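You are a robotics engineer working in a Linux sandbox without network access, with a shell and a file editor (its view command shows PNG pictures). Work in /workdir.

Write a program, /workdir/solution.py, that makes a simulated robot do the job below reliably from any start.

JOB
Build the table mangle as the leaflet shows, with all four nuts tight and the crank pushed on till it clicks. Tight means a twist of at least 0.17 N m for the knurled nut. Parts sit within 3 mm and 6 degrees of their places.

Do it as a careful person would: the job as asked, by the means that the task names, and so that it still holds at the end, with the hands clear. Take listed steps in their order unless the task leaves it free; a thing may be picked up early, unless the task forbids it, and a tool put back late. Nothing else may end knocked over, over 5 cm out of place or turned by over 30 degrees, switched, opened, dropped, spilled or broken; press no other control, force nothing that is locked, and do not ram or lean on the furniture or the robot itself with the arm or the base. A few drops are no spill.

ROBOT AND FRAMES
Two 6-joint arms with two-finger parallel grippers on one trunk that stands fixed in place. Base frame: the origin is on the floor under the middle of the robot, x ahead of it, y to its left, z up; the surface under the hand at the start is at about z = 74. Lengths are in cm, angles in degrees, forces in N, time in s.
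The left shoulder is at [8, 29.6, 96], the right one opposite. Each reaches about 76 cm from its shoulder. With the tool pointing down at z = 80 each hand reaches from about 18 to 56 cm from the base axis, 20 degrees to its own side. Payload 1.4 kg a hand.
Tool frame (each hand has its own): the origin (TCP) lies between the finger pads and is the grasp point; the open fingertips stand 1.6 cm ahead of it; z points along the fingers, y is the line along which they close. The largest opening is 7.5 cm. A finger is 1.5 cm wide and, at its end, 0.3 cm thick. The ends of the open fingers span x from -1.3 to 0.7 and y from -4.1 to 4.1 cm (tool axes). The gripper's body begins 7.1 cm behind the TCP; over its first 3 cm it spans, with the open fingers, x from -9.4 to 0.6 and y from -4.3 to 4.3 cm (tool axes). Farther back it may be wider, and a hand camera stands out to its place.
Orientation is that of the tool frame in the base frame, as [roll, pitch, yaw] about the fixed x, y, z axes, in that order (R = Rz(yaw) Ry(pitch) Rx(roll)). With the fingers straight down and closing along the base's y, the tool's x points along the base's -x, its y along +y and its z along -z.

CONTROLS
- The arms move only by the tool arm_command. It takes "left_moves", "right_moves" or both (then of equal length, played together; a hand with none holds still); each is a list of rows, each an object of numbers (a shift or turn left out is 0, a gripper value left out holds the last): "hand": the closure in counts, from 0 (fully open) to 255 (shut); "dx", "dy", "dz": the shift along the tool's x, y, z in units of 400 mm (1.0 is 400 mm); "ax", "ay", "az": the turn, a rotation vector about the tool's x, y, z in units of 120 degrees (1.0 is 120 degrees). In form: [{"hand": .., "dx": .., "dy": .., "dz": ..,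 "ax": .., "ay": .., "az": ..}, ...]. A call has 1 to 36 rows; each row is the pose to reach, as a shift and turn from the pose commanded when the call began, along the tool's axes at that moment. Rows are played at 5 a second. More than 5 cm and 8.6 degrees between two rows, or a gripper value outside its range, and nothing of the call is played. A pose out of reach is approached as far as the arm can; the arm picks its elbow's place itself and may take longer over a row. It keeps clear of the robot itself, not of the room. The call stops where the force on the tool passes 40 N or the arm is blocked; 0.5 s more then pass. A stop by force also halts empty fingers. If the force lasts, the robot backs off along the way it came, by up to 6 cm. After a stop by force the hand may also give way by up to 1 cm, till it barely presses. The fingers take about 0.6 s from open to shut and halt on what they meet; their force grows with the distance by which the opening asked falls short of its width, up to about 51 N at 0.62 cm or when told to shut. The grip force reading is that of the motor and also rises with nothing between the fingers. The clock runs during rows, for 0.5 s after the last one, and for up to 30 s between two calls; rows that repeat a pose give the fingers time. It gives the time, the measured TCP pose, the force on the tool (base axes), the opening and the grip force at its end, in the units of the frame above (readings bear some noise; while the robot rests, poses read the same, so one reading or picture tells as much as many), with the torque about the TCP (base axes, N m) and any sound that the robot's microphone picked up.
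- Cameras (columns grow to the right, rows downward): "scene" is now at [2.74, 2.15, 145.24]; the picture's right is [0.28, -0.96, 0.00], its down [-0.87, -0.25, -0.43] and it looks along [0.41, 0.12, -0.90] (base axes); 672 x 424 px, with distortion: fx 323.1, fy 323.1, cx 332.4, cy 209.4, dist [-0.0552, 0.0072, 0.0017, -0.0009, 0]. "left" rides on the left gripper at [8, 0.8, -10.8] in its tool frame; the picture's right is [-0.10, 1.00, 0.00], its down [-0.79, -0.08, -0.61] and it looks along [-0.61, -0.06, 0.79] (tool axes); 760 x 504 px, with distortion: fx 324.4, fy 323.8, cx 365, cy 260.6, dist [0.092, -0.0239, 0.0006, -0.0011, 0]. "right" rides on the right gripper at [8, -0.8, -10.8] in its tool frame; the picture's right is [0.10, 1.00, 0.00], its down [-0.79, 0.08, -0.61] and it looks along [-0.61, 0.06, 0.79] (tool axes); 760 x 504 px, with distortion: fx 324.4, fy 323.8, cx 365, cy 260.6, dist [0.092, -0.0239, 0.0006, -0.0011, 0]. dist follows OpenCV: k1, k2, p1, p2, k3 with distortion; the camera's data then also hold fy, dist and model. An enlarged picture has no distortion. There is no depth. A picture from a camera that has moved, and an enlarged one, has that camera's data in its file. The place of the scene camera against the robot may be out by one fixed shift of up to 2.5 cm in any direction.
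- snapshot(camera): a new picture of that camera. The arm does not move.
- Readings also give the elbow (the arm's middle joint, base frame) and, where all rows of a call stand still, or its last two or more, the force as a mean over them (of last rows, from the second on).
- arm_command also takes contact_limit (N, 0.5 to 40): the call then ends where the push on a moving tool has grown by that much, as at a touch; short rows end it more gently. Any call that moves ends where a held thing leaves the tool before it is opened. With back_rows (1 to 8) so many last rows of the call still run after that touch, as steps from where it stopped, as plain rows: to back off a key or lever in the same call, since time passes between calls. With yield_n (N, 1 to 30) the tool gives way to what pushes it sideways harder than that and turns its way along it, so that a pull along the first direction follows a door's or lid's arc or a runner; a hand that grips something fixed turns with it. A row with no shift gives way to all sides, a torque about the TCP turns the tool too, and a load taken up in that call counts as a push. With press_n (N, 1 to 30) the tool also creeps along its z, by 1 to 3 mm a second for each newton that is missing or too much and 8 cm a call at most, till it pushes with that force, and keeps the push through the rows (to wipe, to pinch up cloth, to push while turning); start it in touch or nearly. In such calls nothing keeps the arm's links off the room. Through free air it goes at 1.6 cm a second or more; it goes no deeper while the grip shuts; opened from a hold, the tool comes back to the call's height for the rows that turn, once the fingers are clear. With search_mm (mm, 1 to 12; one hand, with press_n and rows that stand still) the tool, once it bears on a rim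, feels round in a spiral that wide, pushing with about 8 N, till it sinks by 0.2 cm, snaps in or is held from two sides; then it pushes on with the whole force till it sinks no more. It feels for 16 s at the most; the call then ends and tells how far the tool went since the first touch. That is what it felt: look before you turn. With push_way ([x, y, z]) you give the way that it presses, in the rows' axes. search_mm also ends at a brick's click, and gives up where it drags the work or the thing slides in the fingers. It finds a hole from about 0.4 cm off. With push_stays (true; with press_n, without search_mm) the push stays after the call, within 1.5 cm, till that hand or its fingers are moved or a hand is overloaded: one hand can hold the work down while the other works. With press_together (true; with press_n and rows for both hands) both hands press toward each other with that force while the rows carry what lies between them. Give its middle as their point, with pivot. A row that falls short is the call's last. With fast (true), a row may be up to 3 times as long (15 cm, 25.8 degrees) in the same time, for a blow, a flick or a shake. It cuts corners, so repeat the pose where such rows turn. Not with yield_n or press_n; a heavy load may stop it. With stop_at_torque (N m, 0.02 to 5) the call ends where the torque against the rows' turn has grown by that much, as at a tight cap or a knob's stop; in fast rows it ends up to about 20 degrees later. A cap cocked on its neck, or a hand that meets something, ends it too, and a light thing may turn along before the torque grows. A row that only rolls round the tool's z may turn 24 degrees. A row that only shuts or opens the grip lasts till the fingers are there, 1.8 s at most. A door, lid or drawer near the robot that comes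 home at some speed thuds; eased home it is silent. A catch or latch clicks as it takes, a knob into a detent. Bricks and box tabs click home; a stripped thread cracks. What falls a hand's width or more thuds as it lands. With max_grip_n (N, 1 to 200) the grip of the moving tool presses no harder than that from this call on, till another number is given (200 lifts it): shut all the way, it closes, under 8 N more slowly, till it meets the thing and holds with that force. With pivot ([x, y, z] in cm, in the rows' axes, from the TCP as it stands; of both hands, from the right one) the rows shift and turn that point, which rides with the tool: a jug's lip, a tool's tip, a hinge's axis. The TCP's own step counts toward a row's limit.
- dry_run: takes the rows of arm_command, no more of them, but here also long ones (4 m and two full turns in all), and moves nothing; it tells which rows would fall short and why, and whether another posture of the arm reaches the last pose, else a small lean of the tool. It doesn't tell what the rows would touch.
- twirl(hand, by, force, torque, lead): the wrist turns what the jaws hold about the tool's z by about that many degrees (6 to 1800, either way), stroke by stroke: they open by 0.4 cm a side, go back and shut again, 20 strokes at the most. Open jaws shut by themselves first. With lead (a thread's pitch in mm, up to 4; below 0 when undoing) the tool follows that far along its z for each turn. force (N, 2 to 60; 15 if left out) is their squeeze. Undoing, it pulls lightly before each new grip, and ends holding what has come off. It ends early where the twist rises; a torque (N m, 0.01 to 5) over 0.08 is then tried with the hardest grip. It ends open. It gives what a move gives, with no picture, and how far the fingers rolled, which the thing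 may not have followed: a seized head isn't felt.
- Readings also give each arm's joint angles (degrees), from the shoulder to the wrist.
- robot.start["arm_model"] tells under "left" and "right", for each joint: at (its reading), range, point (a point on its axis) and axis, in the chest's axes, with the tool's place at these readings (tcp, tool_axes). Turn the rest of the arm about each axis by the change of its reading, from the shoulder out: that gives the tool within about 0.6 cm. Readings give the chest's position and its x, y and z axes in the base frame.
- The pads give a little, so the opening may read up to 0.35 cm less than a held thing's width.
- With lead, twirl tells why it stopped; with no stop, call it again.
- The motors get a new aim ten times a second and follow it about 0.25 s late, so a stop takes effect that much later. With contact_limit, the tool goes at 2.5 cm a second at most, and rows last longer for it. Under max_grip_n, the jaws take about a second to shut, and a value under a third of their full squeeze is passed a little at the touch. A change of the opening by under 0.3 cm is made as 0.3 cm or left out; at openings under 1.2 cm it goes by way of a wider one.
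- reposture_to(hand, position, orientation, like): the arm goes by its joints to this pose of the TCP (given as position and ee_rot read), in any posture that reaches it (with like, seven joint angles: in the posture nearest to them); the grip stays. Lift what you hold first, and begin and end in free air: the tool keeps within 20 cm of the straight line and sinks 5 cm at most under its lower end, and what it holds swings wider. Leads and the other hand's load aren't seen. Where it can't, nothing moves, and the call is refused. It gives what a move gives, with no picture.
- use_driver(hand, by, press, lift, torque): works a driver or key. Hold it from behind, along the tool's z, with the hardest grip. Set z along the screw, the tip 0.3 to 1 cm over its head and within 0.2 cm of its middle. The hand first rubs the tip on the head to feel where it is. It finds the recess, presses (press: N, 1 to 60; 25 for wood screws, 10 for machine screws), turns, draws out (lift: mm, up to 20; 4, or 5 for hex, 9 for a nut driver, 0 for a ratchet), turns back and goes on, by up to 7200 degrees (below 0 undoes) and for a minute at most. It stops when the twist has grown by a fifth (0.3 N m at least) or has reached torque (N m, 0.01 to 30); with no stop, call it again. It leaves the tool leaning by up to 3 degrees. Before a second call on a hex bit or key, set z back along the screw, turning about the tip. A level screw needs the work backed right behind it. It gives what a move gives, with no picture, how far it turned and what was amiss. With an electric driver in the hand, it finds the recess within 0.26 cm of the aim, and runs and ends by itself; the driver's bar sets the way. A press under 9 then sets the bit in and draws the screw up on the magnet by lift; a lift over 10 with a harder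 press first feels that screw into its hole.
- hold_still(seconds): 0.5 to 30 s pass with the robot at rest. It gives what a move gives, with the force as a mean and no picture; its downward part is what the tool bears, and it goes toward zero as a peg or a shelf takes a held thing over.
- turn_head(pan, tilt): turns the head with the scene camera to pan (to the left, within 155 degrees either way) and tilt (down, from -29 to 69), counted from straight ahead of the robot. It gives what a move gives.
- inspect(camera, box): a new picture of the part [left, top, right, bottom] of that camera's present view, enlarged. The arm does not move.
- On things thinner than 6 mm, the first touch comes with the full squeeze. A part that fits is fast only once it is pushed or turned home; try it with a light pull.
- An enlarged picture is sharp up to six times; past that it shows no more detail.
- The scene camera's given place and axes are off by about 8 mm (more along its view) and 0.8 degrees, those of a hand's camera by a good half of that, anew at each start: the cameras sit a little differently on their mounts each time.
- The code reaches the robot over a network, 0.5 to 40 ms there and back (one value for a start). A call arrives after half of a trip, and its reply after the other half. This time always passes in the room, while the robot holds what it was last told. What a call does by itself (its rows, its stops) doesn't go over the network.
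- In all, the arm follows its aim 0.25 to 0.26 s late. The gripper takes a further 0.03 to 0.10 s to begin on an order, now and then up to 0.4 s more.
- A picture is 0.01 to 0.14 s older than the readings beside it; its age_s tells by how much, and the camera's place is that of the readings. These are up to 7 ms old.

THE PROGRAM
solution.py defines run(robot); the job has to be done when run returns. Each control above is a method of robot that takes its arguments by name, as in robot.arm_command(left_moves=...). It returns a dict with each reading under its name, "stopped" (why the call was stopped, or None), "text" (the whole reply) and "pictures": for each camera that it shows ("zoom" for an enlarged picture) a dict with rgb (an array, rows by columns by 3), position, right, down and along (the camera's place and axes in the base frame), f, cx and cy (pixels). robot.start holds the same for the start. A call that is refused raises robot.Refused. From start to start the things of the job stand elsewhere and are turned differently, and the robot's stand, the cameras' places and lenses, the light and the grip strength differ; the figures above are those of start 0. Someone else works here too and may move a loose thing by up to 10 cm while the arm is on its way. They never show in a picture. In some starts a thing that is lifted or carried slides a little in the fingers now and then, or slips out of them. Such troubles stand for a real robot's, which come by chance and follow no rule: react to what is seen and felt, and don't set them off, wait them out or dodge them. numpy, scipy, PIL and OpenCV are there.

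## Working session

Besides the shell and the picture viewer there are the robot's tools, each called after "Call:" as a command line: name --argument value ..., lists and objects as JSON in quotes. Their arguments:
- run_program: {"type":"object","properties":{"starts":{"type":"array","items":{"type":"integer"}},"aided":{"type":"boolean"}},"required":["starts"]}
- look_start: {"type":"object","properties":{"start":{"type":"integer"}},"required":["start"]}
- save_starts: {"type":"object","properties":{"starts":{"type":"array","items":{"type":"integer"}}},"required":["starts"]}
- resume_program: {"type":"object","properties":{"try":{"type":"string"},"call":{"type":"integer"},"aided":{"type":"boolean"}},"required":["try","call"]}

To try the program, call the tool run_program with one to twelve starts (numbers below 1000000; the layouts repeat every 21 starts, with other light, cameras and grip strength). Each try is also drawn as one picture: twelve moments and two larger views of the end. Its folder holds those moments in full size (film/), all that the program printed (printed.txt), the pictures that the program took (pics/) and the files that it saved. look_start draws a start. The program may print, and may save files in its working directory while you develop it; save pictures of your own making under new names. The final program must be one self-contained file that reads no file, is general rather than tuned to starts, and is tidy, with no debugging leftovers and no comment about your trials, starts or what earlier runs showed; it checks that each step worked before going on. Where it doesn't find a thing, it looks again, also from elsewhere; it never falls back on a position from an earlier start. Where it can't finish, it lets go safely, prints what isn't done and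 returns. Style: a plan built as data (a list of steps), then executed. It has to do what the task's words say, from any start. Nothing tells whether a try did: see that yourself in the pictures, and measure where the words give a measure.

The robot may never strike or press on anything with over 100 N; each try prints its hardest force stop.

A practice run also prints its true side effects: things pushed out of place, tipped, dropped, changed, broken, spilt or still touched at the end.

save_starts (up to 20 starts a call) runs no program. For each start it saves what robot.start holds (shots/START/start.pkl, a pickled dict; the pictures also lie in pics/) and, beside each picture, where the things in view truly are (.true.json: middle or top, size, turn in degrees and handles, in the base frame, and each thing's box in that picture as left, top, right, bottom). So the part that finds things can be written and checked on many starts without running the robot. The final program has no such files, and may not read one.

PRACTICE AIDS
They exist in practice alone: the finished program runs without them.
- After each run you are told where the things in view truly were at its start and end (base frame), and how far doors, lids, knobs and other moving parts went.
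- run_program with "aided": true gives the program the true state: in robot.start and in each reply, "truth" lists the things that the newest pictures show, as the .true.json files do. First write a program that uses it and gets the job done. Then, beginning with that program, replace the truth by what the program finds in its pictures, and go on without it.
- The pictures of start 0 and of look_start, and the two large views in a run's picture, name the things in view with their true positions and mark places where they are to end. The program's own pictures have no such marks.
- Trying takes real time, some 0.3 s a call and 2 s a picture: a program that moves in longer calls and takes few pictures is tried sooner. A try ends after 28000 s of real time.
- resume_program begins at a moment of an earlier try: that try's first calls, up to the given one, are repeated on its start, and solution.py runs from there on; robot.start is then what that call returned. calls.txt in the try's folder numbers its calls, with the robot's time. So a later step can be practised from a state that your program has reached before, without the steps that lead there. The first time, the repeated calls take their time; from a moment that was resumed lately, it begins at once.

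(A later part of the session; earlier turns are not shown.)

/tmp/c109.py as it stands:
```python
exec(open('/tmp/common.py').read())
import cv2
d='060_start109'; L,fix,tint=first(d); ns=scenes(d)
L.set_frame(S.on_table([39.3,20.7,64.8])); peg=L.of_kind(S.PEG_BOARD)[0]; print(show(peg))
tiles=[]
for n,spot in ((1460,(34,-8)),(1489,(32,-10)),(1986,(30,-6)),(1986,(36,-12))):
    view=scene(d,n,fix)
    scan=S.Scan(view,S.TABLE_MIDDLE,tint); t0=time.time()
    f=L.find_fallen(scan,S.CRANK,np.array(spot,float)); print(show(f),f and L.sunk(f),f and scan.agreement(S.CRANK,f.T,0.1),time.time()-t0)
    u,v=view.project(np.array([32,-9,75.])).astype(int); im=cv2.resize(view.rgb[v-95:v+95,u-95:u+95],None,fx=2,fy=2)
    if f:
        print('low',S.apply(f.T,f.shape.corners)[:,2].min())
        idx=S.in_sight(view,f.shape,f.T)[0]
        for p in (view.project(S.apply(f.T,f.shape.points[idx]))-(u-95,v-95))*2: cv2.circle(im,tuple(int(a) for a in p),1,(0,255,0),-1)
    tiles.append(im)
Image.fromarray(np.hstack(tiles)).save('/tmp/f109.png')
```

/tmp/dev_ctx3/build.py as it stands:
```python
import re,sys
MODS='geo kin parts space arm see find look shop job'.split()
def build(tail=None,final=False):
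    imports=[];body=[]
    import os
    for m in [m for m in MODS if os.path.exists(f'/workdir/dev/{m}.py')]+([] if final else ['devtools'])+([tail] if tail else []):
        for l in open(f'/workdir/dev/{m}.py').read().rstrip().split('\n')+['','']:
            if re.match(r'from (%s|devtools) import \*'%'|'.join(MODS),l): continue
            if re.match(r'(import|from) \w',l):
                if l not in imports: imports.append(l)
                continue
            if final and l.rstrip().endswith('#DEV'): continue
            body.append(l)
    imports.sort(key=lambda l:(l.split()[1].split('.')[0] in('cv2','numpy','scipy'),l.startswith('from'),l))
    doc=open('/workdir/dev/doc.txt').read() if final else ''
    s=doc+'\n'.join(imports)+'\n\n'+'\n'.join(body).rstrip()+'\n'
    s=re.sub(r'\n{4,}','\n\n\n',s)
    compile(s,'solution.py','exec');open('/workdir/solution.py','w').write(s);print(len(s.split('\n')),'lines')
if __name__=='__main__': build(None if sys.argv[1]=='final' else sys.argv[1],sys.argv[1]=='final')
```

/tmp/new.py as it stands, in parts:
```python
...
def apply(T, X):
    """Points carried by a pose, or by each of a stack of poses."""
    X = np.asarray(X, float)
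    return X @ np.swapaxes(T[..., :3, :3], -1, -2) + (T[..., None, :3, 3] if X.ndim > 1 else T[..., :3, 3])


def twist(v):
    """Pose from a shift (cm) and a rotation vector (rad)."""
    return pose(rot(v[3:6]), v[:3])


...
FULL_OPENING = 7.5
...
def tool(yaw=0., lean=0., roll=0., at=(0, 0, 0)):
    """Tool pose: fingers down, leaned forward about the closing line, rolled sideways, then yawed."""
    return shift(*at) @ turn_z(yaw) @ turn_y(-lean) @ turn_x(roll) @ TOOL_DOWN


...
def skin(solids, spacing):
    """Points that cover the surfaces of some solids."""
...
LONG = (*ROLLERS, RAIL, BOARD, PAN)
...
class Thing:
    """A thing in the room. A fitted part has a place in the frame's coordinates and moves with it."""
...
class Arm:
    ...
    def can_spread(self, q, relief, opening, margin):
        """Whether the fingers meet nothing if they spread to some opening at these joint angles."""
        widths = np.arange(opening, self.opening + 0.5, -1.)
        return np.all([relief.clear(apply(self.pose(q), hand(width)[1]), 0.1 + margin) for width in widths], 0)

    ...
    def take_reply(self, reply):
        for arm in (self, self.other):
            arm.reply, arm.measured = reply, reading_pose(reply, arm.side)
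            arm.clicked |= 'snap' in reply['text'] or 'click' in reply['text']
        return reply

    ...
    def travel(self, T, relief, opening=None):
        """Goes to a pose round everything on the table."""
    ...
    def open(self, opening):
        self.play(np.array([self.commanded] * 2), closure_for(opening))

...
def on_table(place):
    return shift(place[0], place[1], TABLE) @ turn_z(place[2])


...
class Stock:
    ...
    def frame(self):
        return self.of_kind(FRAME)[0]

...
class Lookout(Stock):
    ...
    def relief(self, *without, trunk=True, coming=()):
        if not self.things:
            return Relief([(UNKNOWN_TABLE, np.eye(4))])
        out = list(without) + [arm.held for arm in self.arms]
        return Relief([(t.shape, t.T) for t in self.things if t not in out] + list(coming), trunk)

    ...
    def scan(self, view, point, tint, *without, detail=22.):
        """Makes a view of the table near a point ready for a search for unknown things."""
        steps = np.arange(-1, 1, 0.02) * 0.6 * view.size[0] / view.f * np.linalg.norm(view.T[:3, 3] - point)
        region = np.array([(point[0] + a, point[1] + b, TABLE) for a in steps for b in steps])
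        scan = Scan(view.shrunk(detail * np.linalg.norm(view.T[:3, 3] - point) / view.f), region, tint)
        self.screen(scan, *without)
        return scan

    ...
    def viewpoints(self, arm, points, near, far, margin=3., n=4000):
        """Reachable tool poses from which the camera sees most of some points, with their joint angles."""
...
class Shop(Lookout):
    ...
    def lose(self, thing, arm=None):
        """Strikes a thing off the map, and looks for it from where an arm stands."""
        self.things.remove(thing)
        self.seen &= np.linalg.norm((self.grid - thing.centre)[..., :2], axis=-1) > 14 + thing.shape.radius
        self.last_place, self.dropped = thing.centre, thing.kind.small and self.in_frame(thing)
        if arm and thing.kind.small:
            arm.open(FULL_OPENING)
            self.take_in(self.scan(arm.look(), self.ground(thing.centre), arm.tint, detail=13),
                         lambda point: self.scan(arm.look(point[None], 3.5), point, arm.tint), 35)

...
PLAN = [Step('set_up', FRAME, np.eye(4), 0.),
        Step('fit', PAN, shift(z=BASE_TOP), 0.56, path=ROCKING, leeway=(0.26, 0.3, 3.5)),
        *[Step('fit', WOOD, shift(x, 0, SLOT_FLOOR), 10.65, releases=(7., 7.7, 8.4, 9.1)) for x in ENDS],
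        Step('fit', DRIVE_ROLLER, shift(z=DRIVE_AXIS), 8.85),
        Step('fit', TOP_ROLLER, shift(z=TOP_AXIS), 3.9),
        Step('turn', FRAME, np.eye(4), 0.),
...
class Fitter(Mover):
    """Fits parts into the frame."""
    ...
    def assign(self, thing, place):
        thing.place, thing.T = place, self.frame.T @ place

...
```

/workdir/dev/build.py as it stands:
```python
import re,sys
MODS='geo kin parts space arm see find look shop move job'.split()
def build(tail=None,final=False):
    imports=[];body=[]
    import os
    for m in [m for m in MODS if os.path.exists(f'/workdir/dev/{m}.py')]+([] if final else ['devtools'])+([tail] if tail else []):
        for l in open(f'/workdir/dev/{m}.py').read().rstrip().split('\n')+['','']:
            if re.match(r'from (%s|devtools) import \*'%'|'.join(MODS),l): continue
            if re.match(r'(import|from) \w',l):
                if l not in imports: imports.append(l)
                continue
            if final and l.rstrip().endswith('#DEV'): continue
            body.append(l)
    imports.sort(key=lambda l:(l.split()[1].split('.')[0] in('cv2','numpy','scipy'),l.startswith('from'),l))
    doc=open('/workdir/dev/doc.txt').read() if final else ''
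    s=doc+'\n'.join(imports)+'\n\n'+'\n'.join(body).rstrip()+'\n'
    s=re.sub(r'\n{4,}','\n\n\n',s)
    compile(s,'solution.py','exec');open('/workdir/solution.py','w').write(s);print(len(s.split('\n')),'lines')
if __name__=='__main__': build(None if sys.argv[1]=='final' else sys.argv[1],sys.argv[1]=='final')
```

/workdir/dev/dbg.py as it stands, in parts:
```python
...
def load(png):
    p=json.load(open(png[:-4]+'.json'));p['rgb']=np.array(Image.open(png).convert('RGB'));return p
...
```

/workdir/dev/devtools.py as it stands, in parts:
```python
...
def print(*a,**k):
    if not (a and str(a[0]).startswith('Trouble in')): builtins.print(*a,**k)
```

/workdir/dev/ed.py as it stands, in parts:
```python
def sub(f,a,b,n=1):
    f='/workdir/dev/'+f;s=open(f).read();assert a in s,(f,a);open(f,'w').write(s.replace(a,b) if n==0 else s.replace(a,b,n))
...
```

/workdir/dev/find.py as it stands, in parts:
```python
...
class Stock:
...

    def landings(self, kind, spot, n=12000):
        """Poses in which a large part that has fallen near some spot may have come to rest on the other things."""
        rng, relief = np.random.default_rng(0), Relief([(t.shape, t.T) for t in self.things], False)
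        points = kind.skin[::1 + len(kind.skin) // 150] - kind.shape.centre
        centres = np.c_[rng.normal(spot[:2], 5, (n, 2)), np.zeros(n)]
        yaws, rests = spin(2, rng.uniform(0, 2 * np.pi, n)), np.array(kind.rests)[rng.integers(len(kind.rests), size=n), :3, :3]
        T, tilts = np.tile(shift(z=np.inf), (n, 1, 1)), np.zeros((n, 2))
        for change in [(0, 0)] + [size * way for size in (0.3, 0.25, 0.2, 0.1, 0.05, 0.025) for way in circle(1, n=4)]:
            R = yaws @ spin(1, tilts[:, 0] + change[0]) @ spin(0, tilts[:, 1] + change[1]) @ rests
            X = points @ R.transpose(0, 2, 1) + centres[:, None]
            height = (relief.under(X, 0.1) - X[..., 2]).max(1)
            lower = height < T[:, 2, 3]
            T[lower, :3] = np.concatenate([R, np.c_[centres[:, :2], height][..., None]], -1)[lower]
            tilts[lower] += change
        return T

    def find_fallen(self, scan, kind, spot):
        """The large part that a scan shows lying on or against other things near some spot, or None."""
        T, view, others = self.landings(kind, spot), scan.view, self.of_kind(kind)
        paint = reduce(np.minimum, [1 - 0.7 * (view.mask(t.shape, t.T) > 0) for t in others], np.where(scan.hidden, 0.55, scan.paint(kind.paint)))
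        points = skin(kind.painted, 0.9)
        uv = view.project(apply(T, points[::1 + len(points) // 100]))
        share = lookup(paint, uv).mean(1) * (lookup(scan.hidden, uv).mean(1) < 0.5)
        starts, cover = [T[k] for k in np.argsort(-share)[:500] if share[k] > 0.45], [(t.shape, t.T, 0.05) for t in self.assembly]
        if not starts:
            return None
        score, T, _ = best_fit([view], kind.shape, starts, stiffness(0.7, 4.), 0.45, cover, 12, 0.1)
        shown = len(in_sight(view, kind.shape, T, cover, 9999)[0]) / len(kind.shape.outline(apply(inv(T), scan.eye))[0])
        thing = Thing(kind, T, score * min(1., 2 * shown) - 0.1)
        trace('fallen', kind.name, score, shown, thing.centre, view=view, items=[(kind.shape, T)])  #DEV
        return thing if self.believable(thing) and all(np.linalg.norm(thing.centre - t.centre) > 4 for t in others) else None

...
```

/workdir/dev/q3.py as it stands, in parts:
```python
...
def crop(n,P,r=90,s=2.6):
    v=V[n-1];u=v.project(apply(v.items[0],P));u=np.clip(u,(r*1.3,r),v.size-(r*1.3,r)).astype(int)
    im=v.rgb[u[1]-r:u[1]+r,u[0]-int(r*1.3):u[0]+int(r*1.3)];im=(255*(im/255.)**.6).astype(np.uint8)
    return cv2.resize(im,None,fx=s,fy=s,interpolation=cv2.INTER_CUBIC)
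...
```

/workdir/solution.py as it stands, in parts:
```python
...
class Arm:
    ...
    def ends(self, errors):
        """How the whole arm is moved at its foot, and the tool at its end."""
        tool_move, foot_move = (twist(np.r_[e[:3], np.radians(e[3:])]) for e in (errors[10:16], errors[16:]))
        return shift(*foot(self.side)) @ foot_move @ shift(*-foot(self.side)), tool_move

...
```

```bash
cd /workdir/dev; export PYTHONPATH=.:$PYTHONPATH; cat > /tmp/e_28.py <<'E'
from ed import sub
sub('find.py','def landings(self, kind, spot, n=12000):','def landings(self, kind, spot, n):')
sub('find.py','self.landings(kind, spot), scan.view','self.landings(kind, spot, 12000 if kind in LONG else 48000), scan.view')
sub('shop.py','''        if arm and thing.kind.small:
            arm.open(FULL_OPENING)
''','''        if arm and thing.kind.small:
            if arm.can_spread(arm.q, self.relief(), FULL_OPENING, 0.2):
                arm.open(FULL_OPENING)
''')
E
python3 /tmp/e_28.py; python3 build.py final; cd ..; cp solution.py /tmp/new.py; cp bak/c22/final_d.py solution.py
sed -i 's/(1460,(34,-8)),(1489,(32,-10))/(1460,(38,-3)),(1489,(26,-16))/' /tmp/c109.py
python3 /tmp/c109.py /tmp/new.py > /tmp/o109 2>&1 &
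cat dev/u5.py | head -20; ls runs/059_start*/ | grep -i "state\|:" | tr '\n' ' ' | cut -c1-900; echo; for d in runs/060_*; do echo $d $(stat -c %y $d/solution.py $d/pics/000_scene.png $d/film.png | cut -c12-19); done; wait; cat /tmp/o109
```

```text
3523 lines
from u1 import *
def draw(shop,drags=(),k=4):
    img=np.full((150*k,110*k,3),255,np.uint8)
    P=lambda X:np.round(np.c_[(X[:,0]+10)*k,(100-X[:,1])*k]).astype(np.int32)
    cv2.polylines(img,[P(shop.outline)],True,(0,0,0))
    for so in ROBOT_BODY.solids: cv2.fillConvexPoly(img,cv2.convexHull(P(so.corners)),(150,150,150))
    for t in sorted(shop.things,key=lambda t:t.kind not in FIXTURES):
        for so in t.shape.solids: cv2.fillConvexPoly(img,cv2.convexHull(P(apply(t.T,so.corners))),(0,0,200) if t.kind is FRAME else (60,120,160) if t.kind in FIXTURES else (0,130,0))
    for d in drags:
        p=apply(d.poses[-1],np.c_[FOOTPRINT.real,FOOTPRINT.imag,0*FOOTPRINT.real]);cv2.polylines(img,[cv2.convexHull(P(p))],True,(255,0,0))
    return img
if __name__=='__main__':
    import move
    out=[]
    for p in ('046_start35/state_map.pkl','046_start35/state_0.pkl','046_start35/state_5.pkl'):
        shop=st(p);d,th=shop.frame_ways([],[],0.3);print([(int(x.hold),int(np.angle(x.step,deg=True)),2*len(x.poses)-2) for x in d],[x.kind.name for x in th],level(d[-1].poses[-1]) if d else None)
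        out.append(draw(shop,d))
    cv2.imwrite('../pics/m.png',np.hstack(out))
runs/059_start107/: state_0.pkl state_fail.pkl state_map.pkl runs/059_start121/: state_0.pkl state_1.pkl state_10.pkl state_11.pkl state_12.pkl state_13.pkl state_14.pkl state_15.pkl state_16.pkl state_17.pkl state_18.pkl state_19.pkl state_2.pkl state_20.pkl state_21.pkl state_22.pkl state_23.pkl state_24.pkl state_25.pkl state_3.pkl state_4.pkl state_5.pkl state_6.pkl state_7.pkl state_8.pkl state_9.pkl state_map.pkl runs/059_start133/: state_0.pkl state_1.pkl state_10.pkl state_11.pkl state_12.pkl state_13.pkl state_14.pkl state_15.pkl state_16.pkl state_17.pkl state_18.pkl state_19.pkl state_2.pkl state_20.pkl state_21.pkl state_22.pkl state_23.pkl state_24.pkl state_25.pkl state_3.pkl state_4.pkl state_5.pkl state_6.pkl state_7.pkl state_8.pkl state_9.pkl state_map.pkl runs/059_start143/: state_0.pkl state_1.pkl state_10.pkl state_11.pkl state_12.pkl state_13.pkl state_14.pkl state_

runs/060_start109 03:41:21 00:00:00 00:00:00
runs/060_start114 03:41:22 00:00:00 00:00:00
runs/060_start123 03:41:22 00:00:00 00:00:00
runs/060_start126 03:41:05 00:00:00 00:00:00
runs/060_start128 03:41:35 00:00:00 00:00:00
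runs/060_start164 03:41:05 00:00:00 00:00:00
runs/060_start41 03:41:06 00:00:00 00:00:00
runs/060_start76 03:41:22 00:00:00 00:00:00
runs/060_start78 03:41:36 00:00:00 00:00:00
runs/060_start87 03:41:06 00:00:00 00:00:00
('peg board', [24.9, -13.5, 74.5], [0.0, -0.01, 1.0], 0.82)
('crank', [31.0, -10.6, 76.2], [0.04, -0.99, -0.12], 0.52) -0.4310871472916489 (np.float64(0.42350440704451847), np.float64(1.0)) 7.892228126525879
low 74.42995720652524
('crank', [31.3, -10.7, 75.7], [0.04, -0.99, -0.11], 0.51) 0.12370776090136815 (np.float64(0.420983724544204), np.float64(1.0)) 7.7264204025268555
low 73.87571754946087
('crank', [31.1, -10.7, 76.1], [0.03, -0.99, -0.12], 0.52) -0.2856444300048224 (np.float64(0.42053697530605333), np.float64(1.0)) 7.732481241226196
low 74.28452213241194
('crank', [31.1, -10.7, 76.0], [0.03, -0.99, -0.12], 0.52) -0.25102327855962014 (np.float64(0.4207034867547164), np.float64(1.0)) 8.211925506591797
low 74.25913895224349
```

```bash
cd /workdir; cat > /tmp/tv.py <<'E'
exec(open('/tmp/common.py').read())
import pickle
from scipy.spatial.transform import Rotation as R
start=pickle.load(open(sorted(glob.glob('shots/*/start.pkl'))[0],'rb'))
class Fake:
    def __init__(s): s.start=start; s.r=dict(start,text='',stopped=None); s.log=[]
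    def set(s,T): s.r=dict(s.r,left_position=T[:3,3].tolist(),left_ee_rot=R.from_matrix(T[:3,:3]).as_euler('xyz',degrees=True).tolist()); s.T=T
    def arm_command(s,left_moves,**k):
        T0=s.T
        for row in left_moves:
            if 'hand' in row: s.r=dict(s.r,left_width=7.5*(1-row['hand']/255))
        s.set(T0@S.twist(np.r_[40*np.array([row[a] for a in ('dx','dy','dz')]),np.radians(120*np.array([row[a] for a in ('ax','ay','az')]))]))
        s.log.append((len(left_moves),left_moves[0].get('hand'),(s.T-T0)[:3,3].round(1).tolist())); return s.r
    def hold_still(s,seconds): return s.r
    def dry_run(s,**k): return {'text':''}
for lean,opening in ((0,7.5),(30,7.5),(45,7.5),(45,3.4),(45,None),(45,0.)):
    rb=Fake(); F=S.Fitter(rb); F.things=[S.Thing(S.FRAME,S.on_table([36,14,60]))]
    for s in S.PLAN[1:11]:
        if s.action=='fit': F.things.append(S.Thing(s.kind,None)); F.assign(F.things[-1],s.place)
    sp=F.things[-2]; arm=F.left
    rb.set(F.frame.T@S.tool(0,lean,0,(12.5,0,21.3))); rb.r['left_width']=2.55; arm.take_reply(rb.r); arm.commanded=arm.measured
    T,q=F.viewpoints(arm,S.apply(sp.T,sp.kind.skin[::3]),16,26)
    arm.travel(T[0],F.relief(),opening); print(lean,opening,rb.log)
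E
echo old; python3 /tmp/tv.py solution.py; echo new; python3 /tmp/tv.py /tmp/new.py; python3 -m pyflakes /tmp/new.py 2>&1 | head; diff solution.py /tmp/new.py
```

```text
old
0 7.5 [(9, 0, [0.4, -8.6, 3.7])]
30 7.5 [(6, 0, [0.4, -8.6, 3.7])]
45 7.5 [(6, 0, [0.4, -8.6, 3.7])]
45 3.4 [(7, 139, [0.4, -8.6, 3.7])]
45 None [(7, None, [0.4, -8.6, 3.7])]
45 0.0 [(7, 255, [0.4, -8.6, 3.7])]
new
0 7.5 [(3, None, [-0.0, 0.0, 3.0]), (9, 0, [0.4, -8.6, 0.7])]
30 7.5 [(3, None, [-0.0, 0.0, 3.0]), (4, 0, [0.4, -8.6, 0.7])]
45 7.5 [(3, None, [-0.0, 0.0, 3.0]), (4, 0, [0.4, -8.6, 0.7])]
45 3.4 [(7, 139, [0.4, -8.6, 3.7])]
45 None [(7, None, [0.4, -8.6, 3.7])]
45 0.0 [(7, 255, [0.4, -8.6, 3.7])]
python3.13: No module named pyflakes
742a743
>         self.painted = [s for s in shape.solids if s.tag not in ('shaft', 'handle', 'stud', 'spacer', 'peg')]
1077a1079,1083
>     def can_spread(self, q, relief, opening, margin):
>         """Whether the fingers meet nothing if they spread to some opening at these joint angles."""
>         widths = np.arange(opening, self.opening + 0.5, -1.)
>         return np.all([relief.clear(apply(self.pose(q), hand(width)[1]), 0.1 + margin) for width in widths], 0)
> 
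1202a1209,1210
>         if not self.can_spread(solve_joints(self.side, self.commanded)[0], relief, opening or 0., 0.2):
>             self.back_off(relief, opening)
1238c1246
<     def way_out(self, T, relief):
---
>     def way_out(self, T, relief, opening):
1244a1253
>         ok &= self.can_spread(q, relief, opening, 0.6)
1247c1256
<     def back_off(self, relief):
---
>     def back_off(self, relief, opening=0.):
1254c1263
<             goal = self.way_out(start, relief)
---
>             goal = self.way_out(start, relief, opening)
1546c1555
<         view, shape, found = self.view, kind.shape, []
---
>         view, shape, solids, found = self.view, kind.shape, kind.painted, []
1548d1556
<         solids = [s for s in shape.solids if s.tag not in ('shaft', 'handle', 'stud', 'spacer', 'peg')]
1731a1740,1743
>     def misses(self, kind, point):
>         """How many finds of some kind have come to nothing near a point."""
>         return sum(t.kind is kind and np.linalg.norm(t.centre - point) < 1 + t.shape.radius for t in self.ghosts)
> 
1736c1748
<         count = sum(t.kind is thing.kind and np.linalg.norm(t.centre - thing.centre) < 1 + t.shape.radius for t in self.ghosts)
---
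>         count = self.misses(thing.kind, thing.centre)
1792c1804
<     def landings(self, kind, spot, n=12000):
---
>     def landings(self, kind, spot, n):
1810c1822
<         T, view, others = self.landings(kind, spot), scan.view, self.of_kind(kind)
---
>         T, view, others = self.landings(kind, spot, 12000 if kind in LONG else 48000), scan.view, self.of_kind(kind)
1812c1824,1826
<         share = lookup(paint, view.project(apply(T, kind.skin[::1 + len(kind.skin) // 100]))).mean(1)
---
>         points = skin(kind.painted, 0.9)
>         uv = view.project(apply(T, points[::1 + len(points) // 100]))
>         share = lookup(paint, uv).mean(1) * (lookup(scan.hidden, uv).mean(1) < 0.5)
1837c1851,1855
<             if np.linalg.norm(uphill) > 0.5 and kind is not SPRING and max(found, default=(0,), key=lambda f: f[0])[0] < 0.72:
---
>             best = max((score for score, _ in found), default=0.)
>             slopes = [uphill] if np.linalg.norm(uphill) > 0.5 and best < 0.72 else []
>             if not slopes and 0.1 < best < 0.45 and self.misses(kind, point):
>                 slopes = section(circle(1, n=5), 2, 0)
>             for slope in slopes if kind is not SPRING else []:
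1839c1857
<                     tip = pose(rot(unit(np.cross(uphill, (0, 0, 1))) * math.radians(angle)))
---
>                     tip = pose(rot(unit(np.cross(slope, (0, 0, 1))) * math.radians(angle)))
1989c2007
<         """Looks for the frame afresh with the scene camera."""
---
>         """Looks for the frame afresh with the scene camera; the rollers and boards on it may hide it."""
1992a2011,2012
>         for kind in {t.kind for t in self.assembly} & {*ROLLERS, BOARD}:
>             scan.hidden |= scan.paint(kind.paint)
2263c2283,2284
<             arm.open(FULL_OPENING)
---
>             if arm.can_spread(arm.q, self.relief(), FULL_OPENING, 0.2):
>                 arm.open(FULL_OPENING)
```

```bash
cd /workdir; cp /tmp/new.py solution.py; cp /tmp/new.py bak/c23/final_e.py; python3 -c "import solution" && echo ok; rm -rf __pycache__
```

```text
ok
```

Call:
run_program --starts '[144,97]'

```text
start 144: the program ran to its end; ended at 2886 s after 1646 calls; force stops 1, the hardest at 54 N; side effects: none; picture: runs/061_start144/film.png
truly, at the start (base frame, cm): mangle frame middle [52.9, 10.4, 84.7], turned 87.0 degrees; drip pan middle [39.0, 59.9, 75.0], turned -168.0 degrees; drive roller middle [56.4, 31.9, 77.4], turned 84.0 degrees; top roller middle [55.8, 40.7, 77.4], turned -96.0 degrees; wooden bearing middle [49.1, -22.5, 75.1], turned -19.0 degrees; brass bearing middle [53.2, -9.5, 76.1], turned -134.0 degrees; coil spring middle [50.5, -15.9, 75.3], turned -167.0 degrees; feed board middle [43.4, -21.5, 74.6], turned -89.0 degrees; wooden bearing middle [64.6, -31.9, 75.1], turned 141.0 degrees; brass bearing middle [65.9, -12.2, 76.1], turned -49.0 degrees; coil spring middle [30.5, -27.2, 76.2], turned -127.0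 degrees; feed board middle [55.2, -34.2, 74.6], turned -90.0 degrees; top rail middle [35.4, 11.8, 75.9], turned -97.0 degrees; knurled nut middle [36.9, -29.0, 75.7], turned 46.0 degrees; knurled nut middle [62.1, -18.1, 74.8], turned -19.0 degrees; knurled nut middle [66.5, -25.2, 74.8], turned -113.0 degrees
truly, at the end (base frame, cm): mangle frame middle [38.5, 12.7, 84.7], turned 69.0 degrees; drip pan middle [38.4, 12.6, 76.4], turned 69.0 degrees; drive roller middle [38.0, 11.4, 82.2], turned -21.0 degrees; top roller middle [38.5, 12.9, 87.1], turned 159.0 degrees; wooden bearing middle [34.1, 1.0, 80.7], turned 69.0 degrees; brass bearing middle [34.1, 1.0, 89.6], turned -111.0 degrees; coil spring middle [34.2, 1.0, 91.8], turned 103.0 degrees; feed board middle [45.0, 10.2, 83.0], turned -111.0 degrees; wooden bearing middle [43.0, 24.4, 80.7], turned -111.0 degrees; brass bearing middle [43.0, 24.4, 89.6], turned 69.0 degrees; coil spring middle [43.0, 24.4, 91.8], turned -114.0 degrees; feed board middle [31.9, 15.2, 83.0], turned -111.0 degrees; top rail middle [38.4, 12.6, 95.2], turned 69.0 degrees; knurled nut middle [36.8, 0.0, 94.9], turned 139.0 degrees; knurled nut middle [31.4, 2.0, 94.9], turned 124.0 degrees; knurled nut middle [45.6, 23.4, 94.9], turned 8.0 degrees
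Trouble in fit: the left arm does not get where it is sent.
Trouble in fit: the left arm was stopped: stopped in row 6 (left hand): the force on the tool passed its limit at 54 N (the readings are from after the stop); the commanded pose is now the measured one.
Trouble in fit: no grip is to be had on the top rail.
Trouble in fit: the top rail is no longer where it was.
Trouble in fit: the fingers met something on their way round the knurled nut.
Trouble in fit: the fingers met something on their way round the knurled nut.
Trouble in fit: the fingers met something on their way round the knurled nut.
Trouble in fit: the crank is no longer where it was.
Trouble in fit: no grip is to be had on the crank.
Trouble in centre: a part does not stay where it is pushed.
Trouble in hang: no hand gets to where it has to press.
The mangle is built.

start 97: the program ran to its end; ended at 2757 s after 1489 calls; force stops 0; side effects: none; picture: runs/061_start97/film.png
truly, at the start (base frame, cm): mangle frame middle [58.4, 15.6, 84.7], turned -171.0 degrees; drip pan middle [36.2, 59.9, 75.0], turned -138.0 degrees; drive roller middle [51.2, 37.2, 77.4], turned 91.0 degrees; top roller middle [49.6, 45.9, 77.4], turned -89.0 degrees; wooden bearing middle [53.3, -6.4, 75.1], turned -104.0 degrees; brass bearing middle [51.2, -27.0, 76.1], turned -146.0 degrees; coil spring middle [35.5, 0.8, 75.3], turned 38.0 degrees; feed board middle [43.7, -14.5, 74.6], turned -91.0 degrees; wooden bearing middle [29.1, -11.8, 76.0], turned -62.0 degrees; brass bearing middle [51.8, -1.2, 76.1], turned -113.0 degrees; coil spring middle [38.1, -42.6, 75.3], turned 36.0 degrees; feed board middle [62.2, -19.2, 74.6], turned -82.0 degrees; top rail middle [34.7, 18.5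, 75.9], turned 95.0 degrees; knurled nut middle [52.6, -36.1, 74.8], turned -160.0 degrees; knurled nut middle [28.7, -1.6, 74.8], turned -62.0 degrees; knurled nut middle [52.2, -19.0, 74.8], turned -165.0 degrees
truly, at the end (base frame, cm): mangle frame middle [39.5, 15.5, 84.7], turned -108.0 degrees; drip pan middle [39.5, 15.5, 76.4], turned 72.0 degrees; drive roller middle [39.1, 14.2, 82.2], turned 162.0 degrees; top roller middle [39.5, 15.5, 87.1], turned -18.0 degrees; wooden bearing middle [43.3, 27.4, 80.7], turned -108.0 degrees; brass bearing middle [35.6, 3.6, 89.6], turned -108.0 degrees; coil spring middle [35.7, 3.5, 91.8], turned -9.0 degrees; feed board middle [46.2, 13.4, 83.0], turned -108.0 degrees; wooden bearing middle [35.6, 3.6, 80.7], turned 72.0 degrees; brass bearing middle [43.4, 27.4, 89.6], turned 72.0 degrees; coil spring middle [43.4, 27.3, 91.8], turned -27.0 degrees; feed board middle [32.9, 17.7, 83.0], turned 72.0 degrees; top rail middle [39.5, 15.5, 95.2], turned -108.0 degrees; knurled nut middle [40.6, 28.3, 94.9], turned -69.0 degrees; knurled nut middle [38.4, 2.7, 94.9], turned 1.0 degrees; knurled nut middle [46.1, 26.5, 94.9], turned -116.0 degrees
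Trouble in fit: no grip is to be had on the feed board.
Trouble in hang: a part does not stay where it is pushed.
The mangle is built.
```

View /workdir/runs/061_start144/film.png

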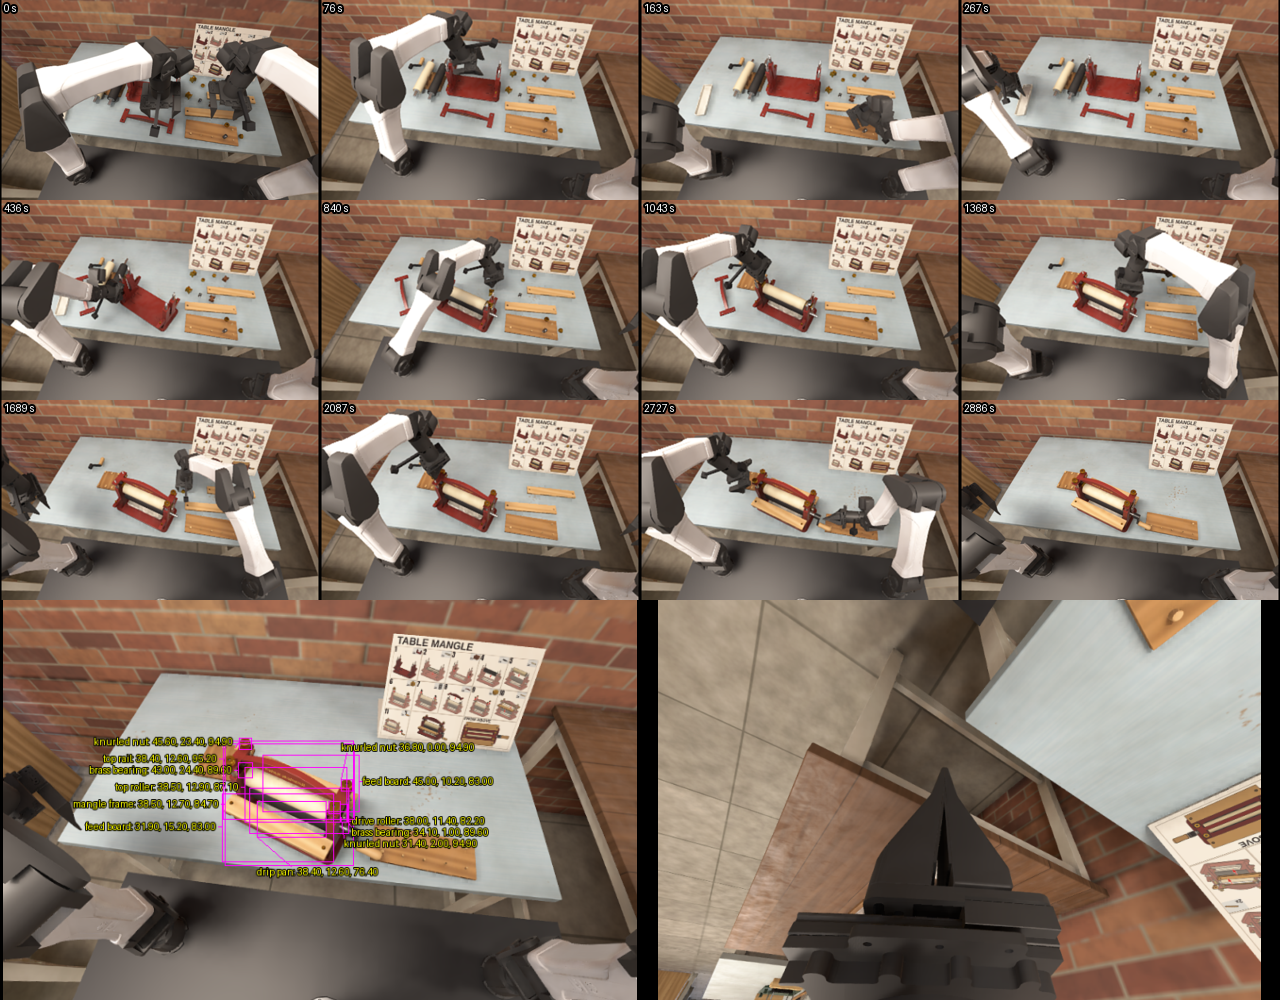

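View /workdir/runs/061_start97/film.png

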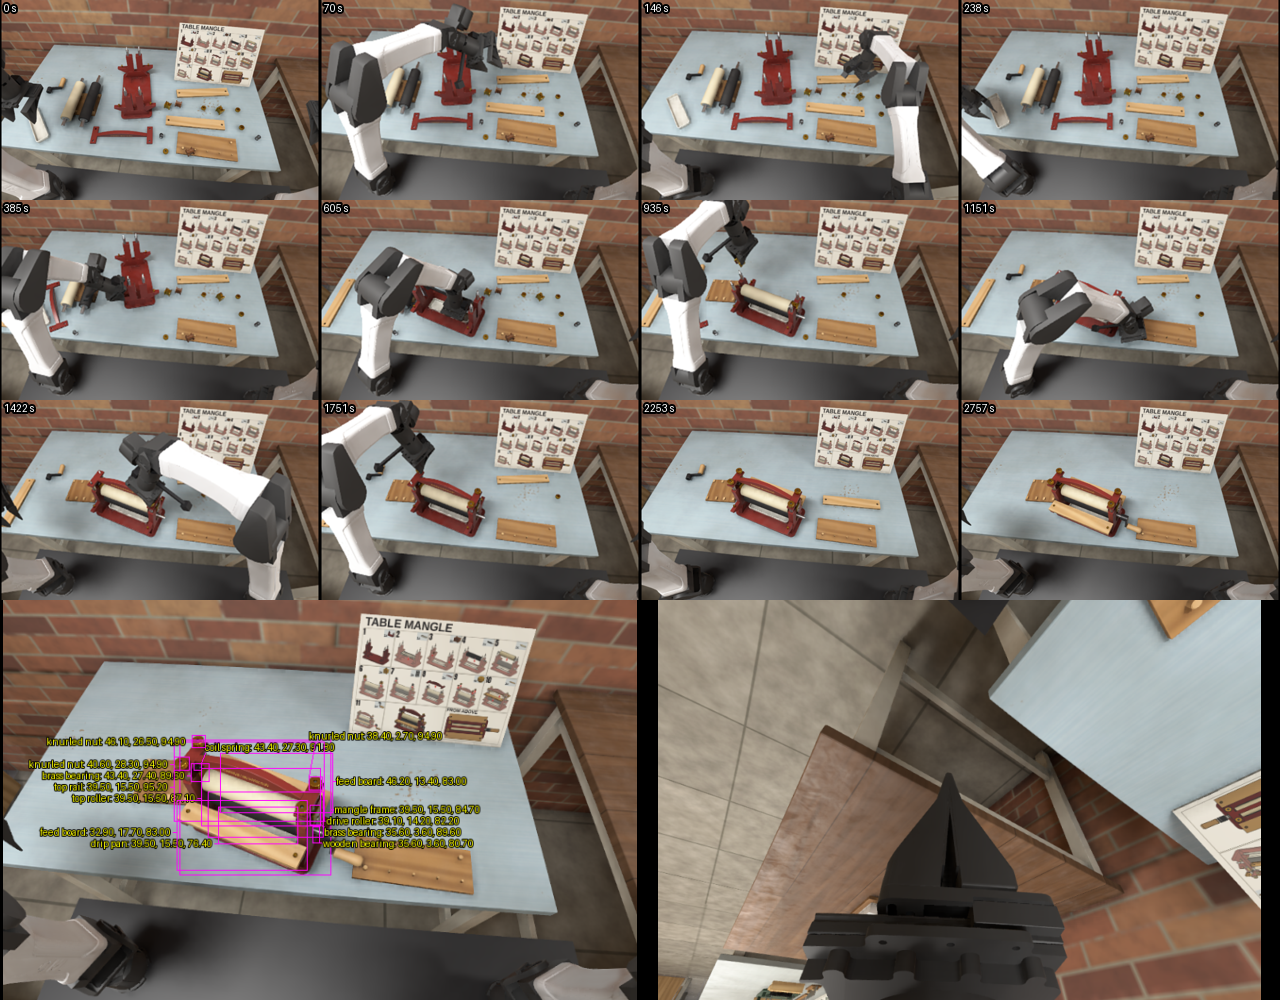

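```bash
cd /workdir; cmp solution.py runs/061_start97/solution.py && echo "same as tried"; grep -n "open(\|pickle\|#DEV" solution.py | grep -v "\.open(\|def open" | head; for s in 164 126 114 76 78 41; do echo "$s: slips $(grep -c 'left the tool\|slipped' runs/060_start$s/printed.txt) | $(tail -n1 runs/060_start$s/printed.txt)"; done; python3 - <<'E'
import glob
from PIL import Image, ImageDraw
runs=['060_start%d'%s for s in (164,126,114,76,78,41)]
M=Image.new('RGB',(1560,660))
for i,r in enumerate(runs):
    im=Image.open(sorted(glob.glob(f'runs/{r}/film/*.png'))[-1]).convert('RGB'); w,h=im.size
    im=im.crop((w*0.2,h*0.15,w*0.85,h*0.8)).resize((520,330)); ImageDraw.Draw(im).text((3,3),r,fill=(255,255,0)); M.paste(im,(520*(i%3),330*(i//3)))
M.save('/tmp/ends.png')
E
```

```text
same as tried
164: slips 0 | The mangle is built.
126: slips 2 | The mangle is built.
114: slips 0 | The mangle is built.
76: slips 0 | The mangle is built.
78: slips 1 | The mangle is built.
41: slips 1 | The mangle is built.
```

View /tmp/ends.png

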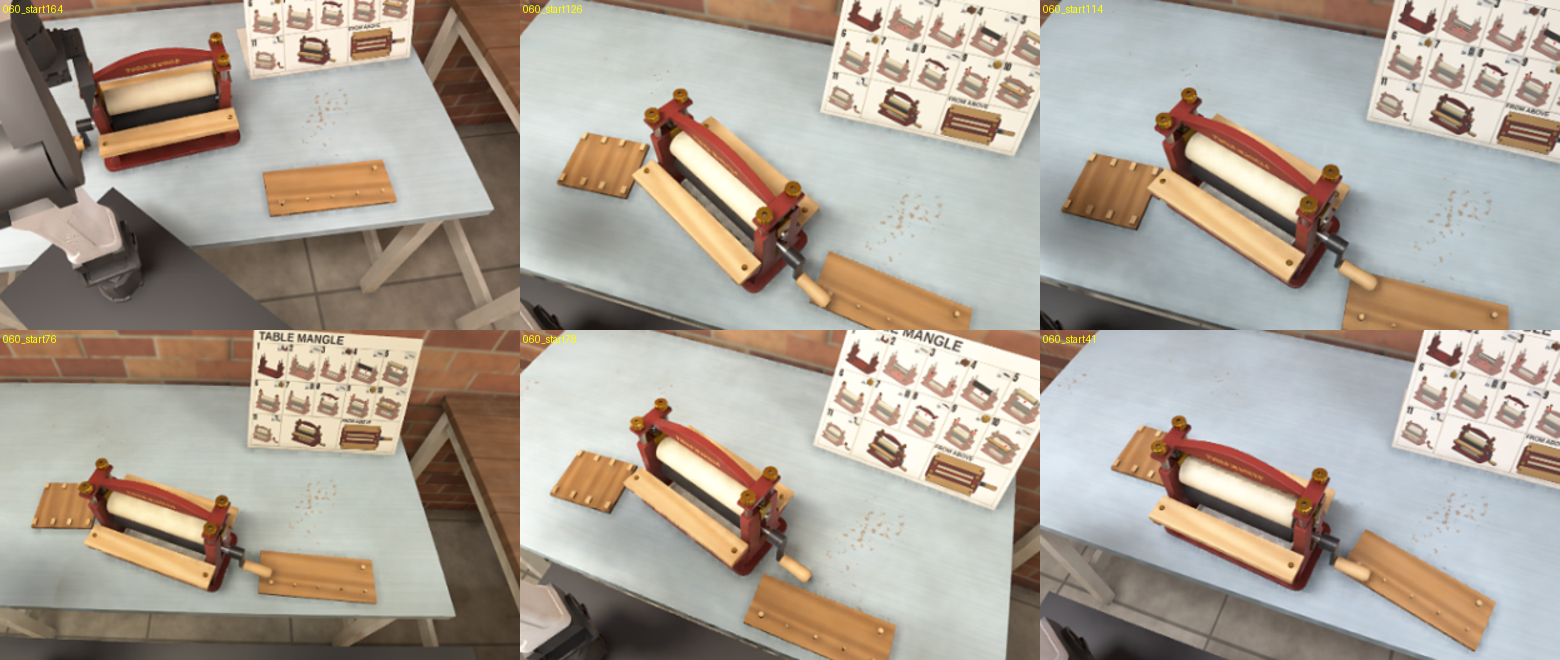

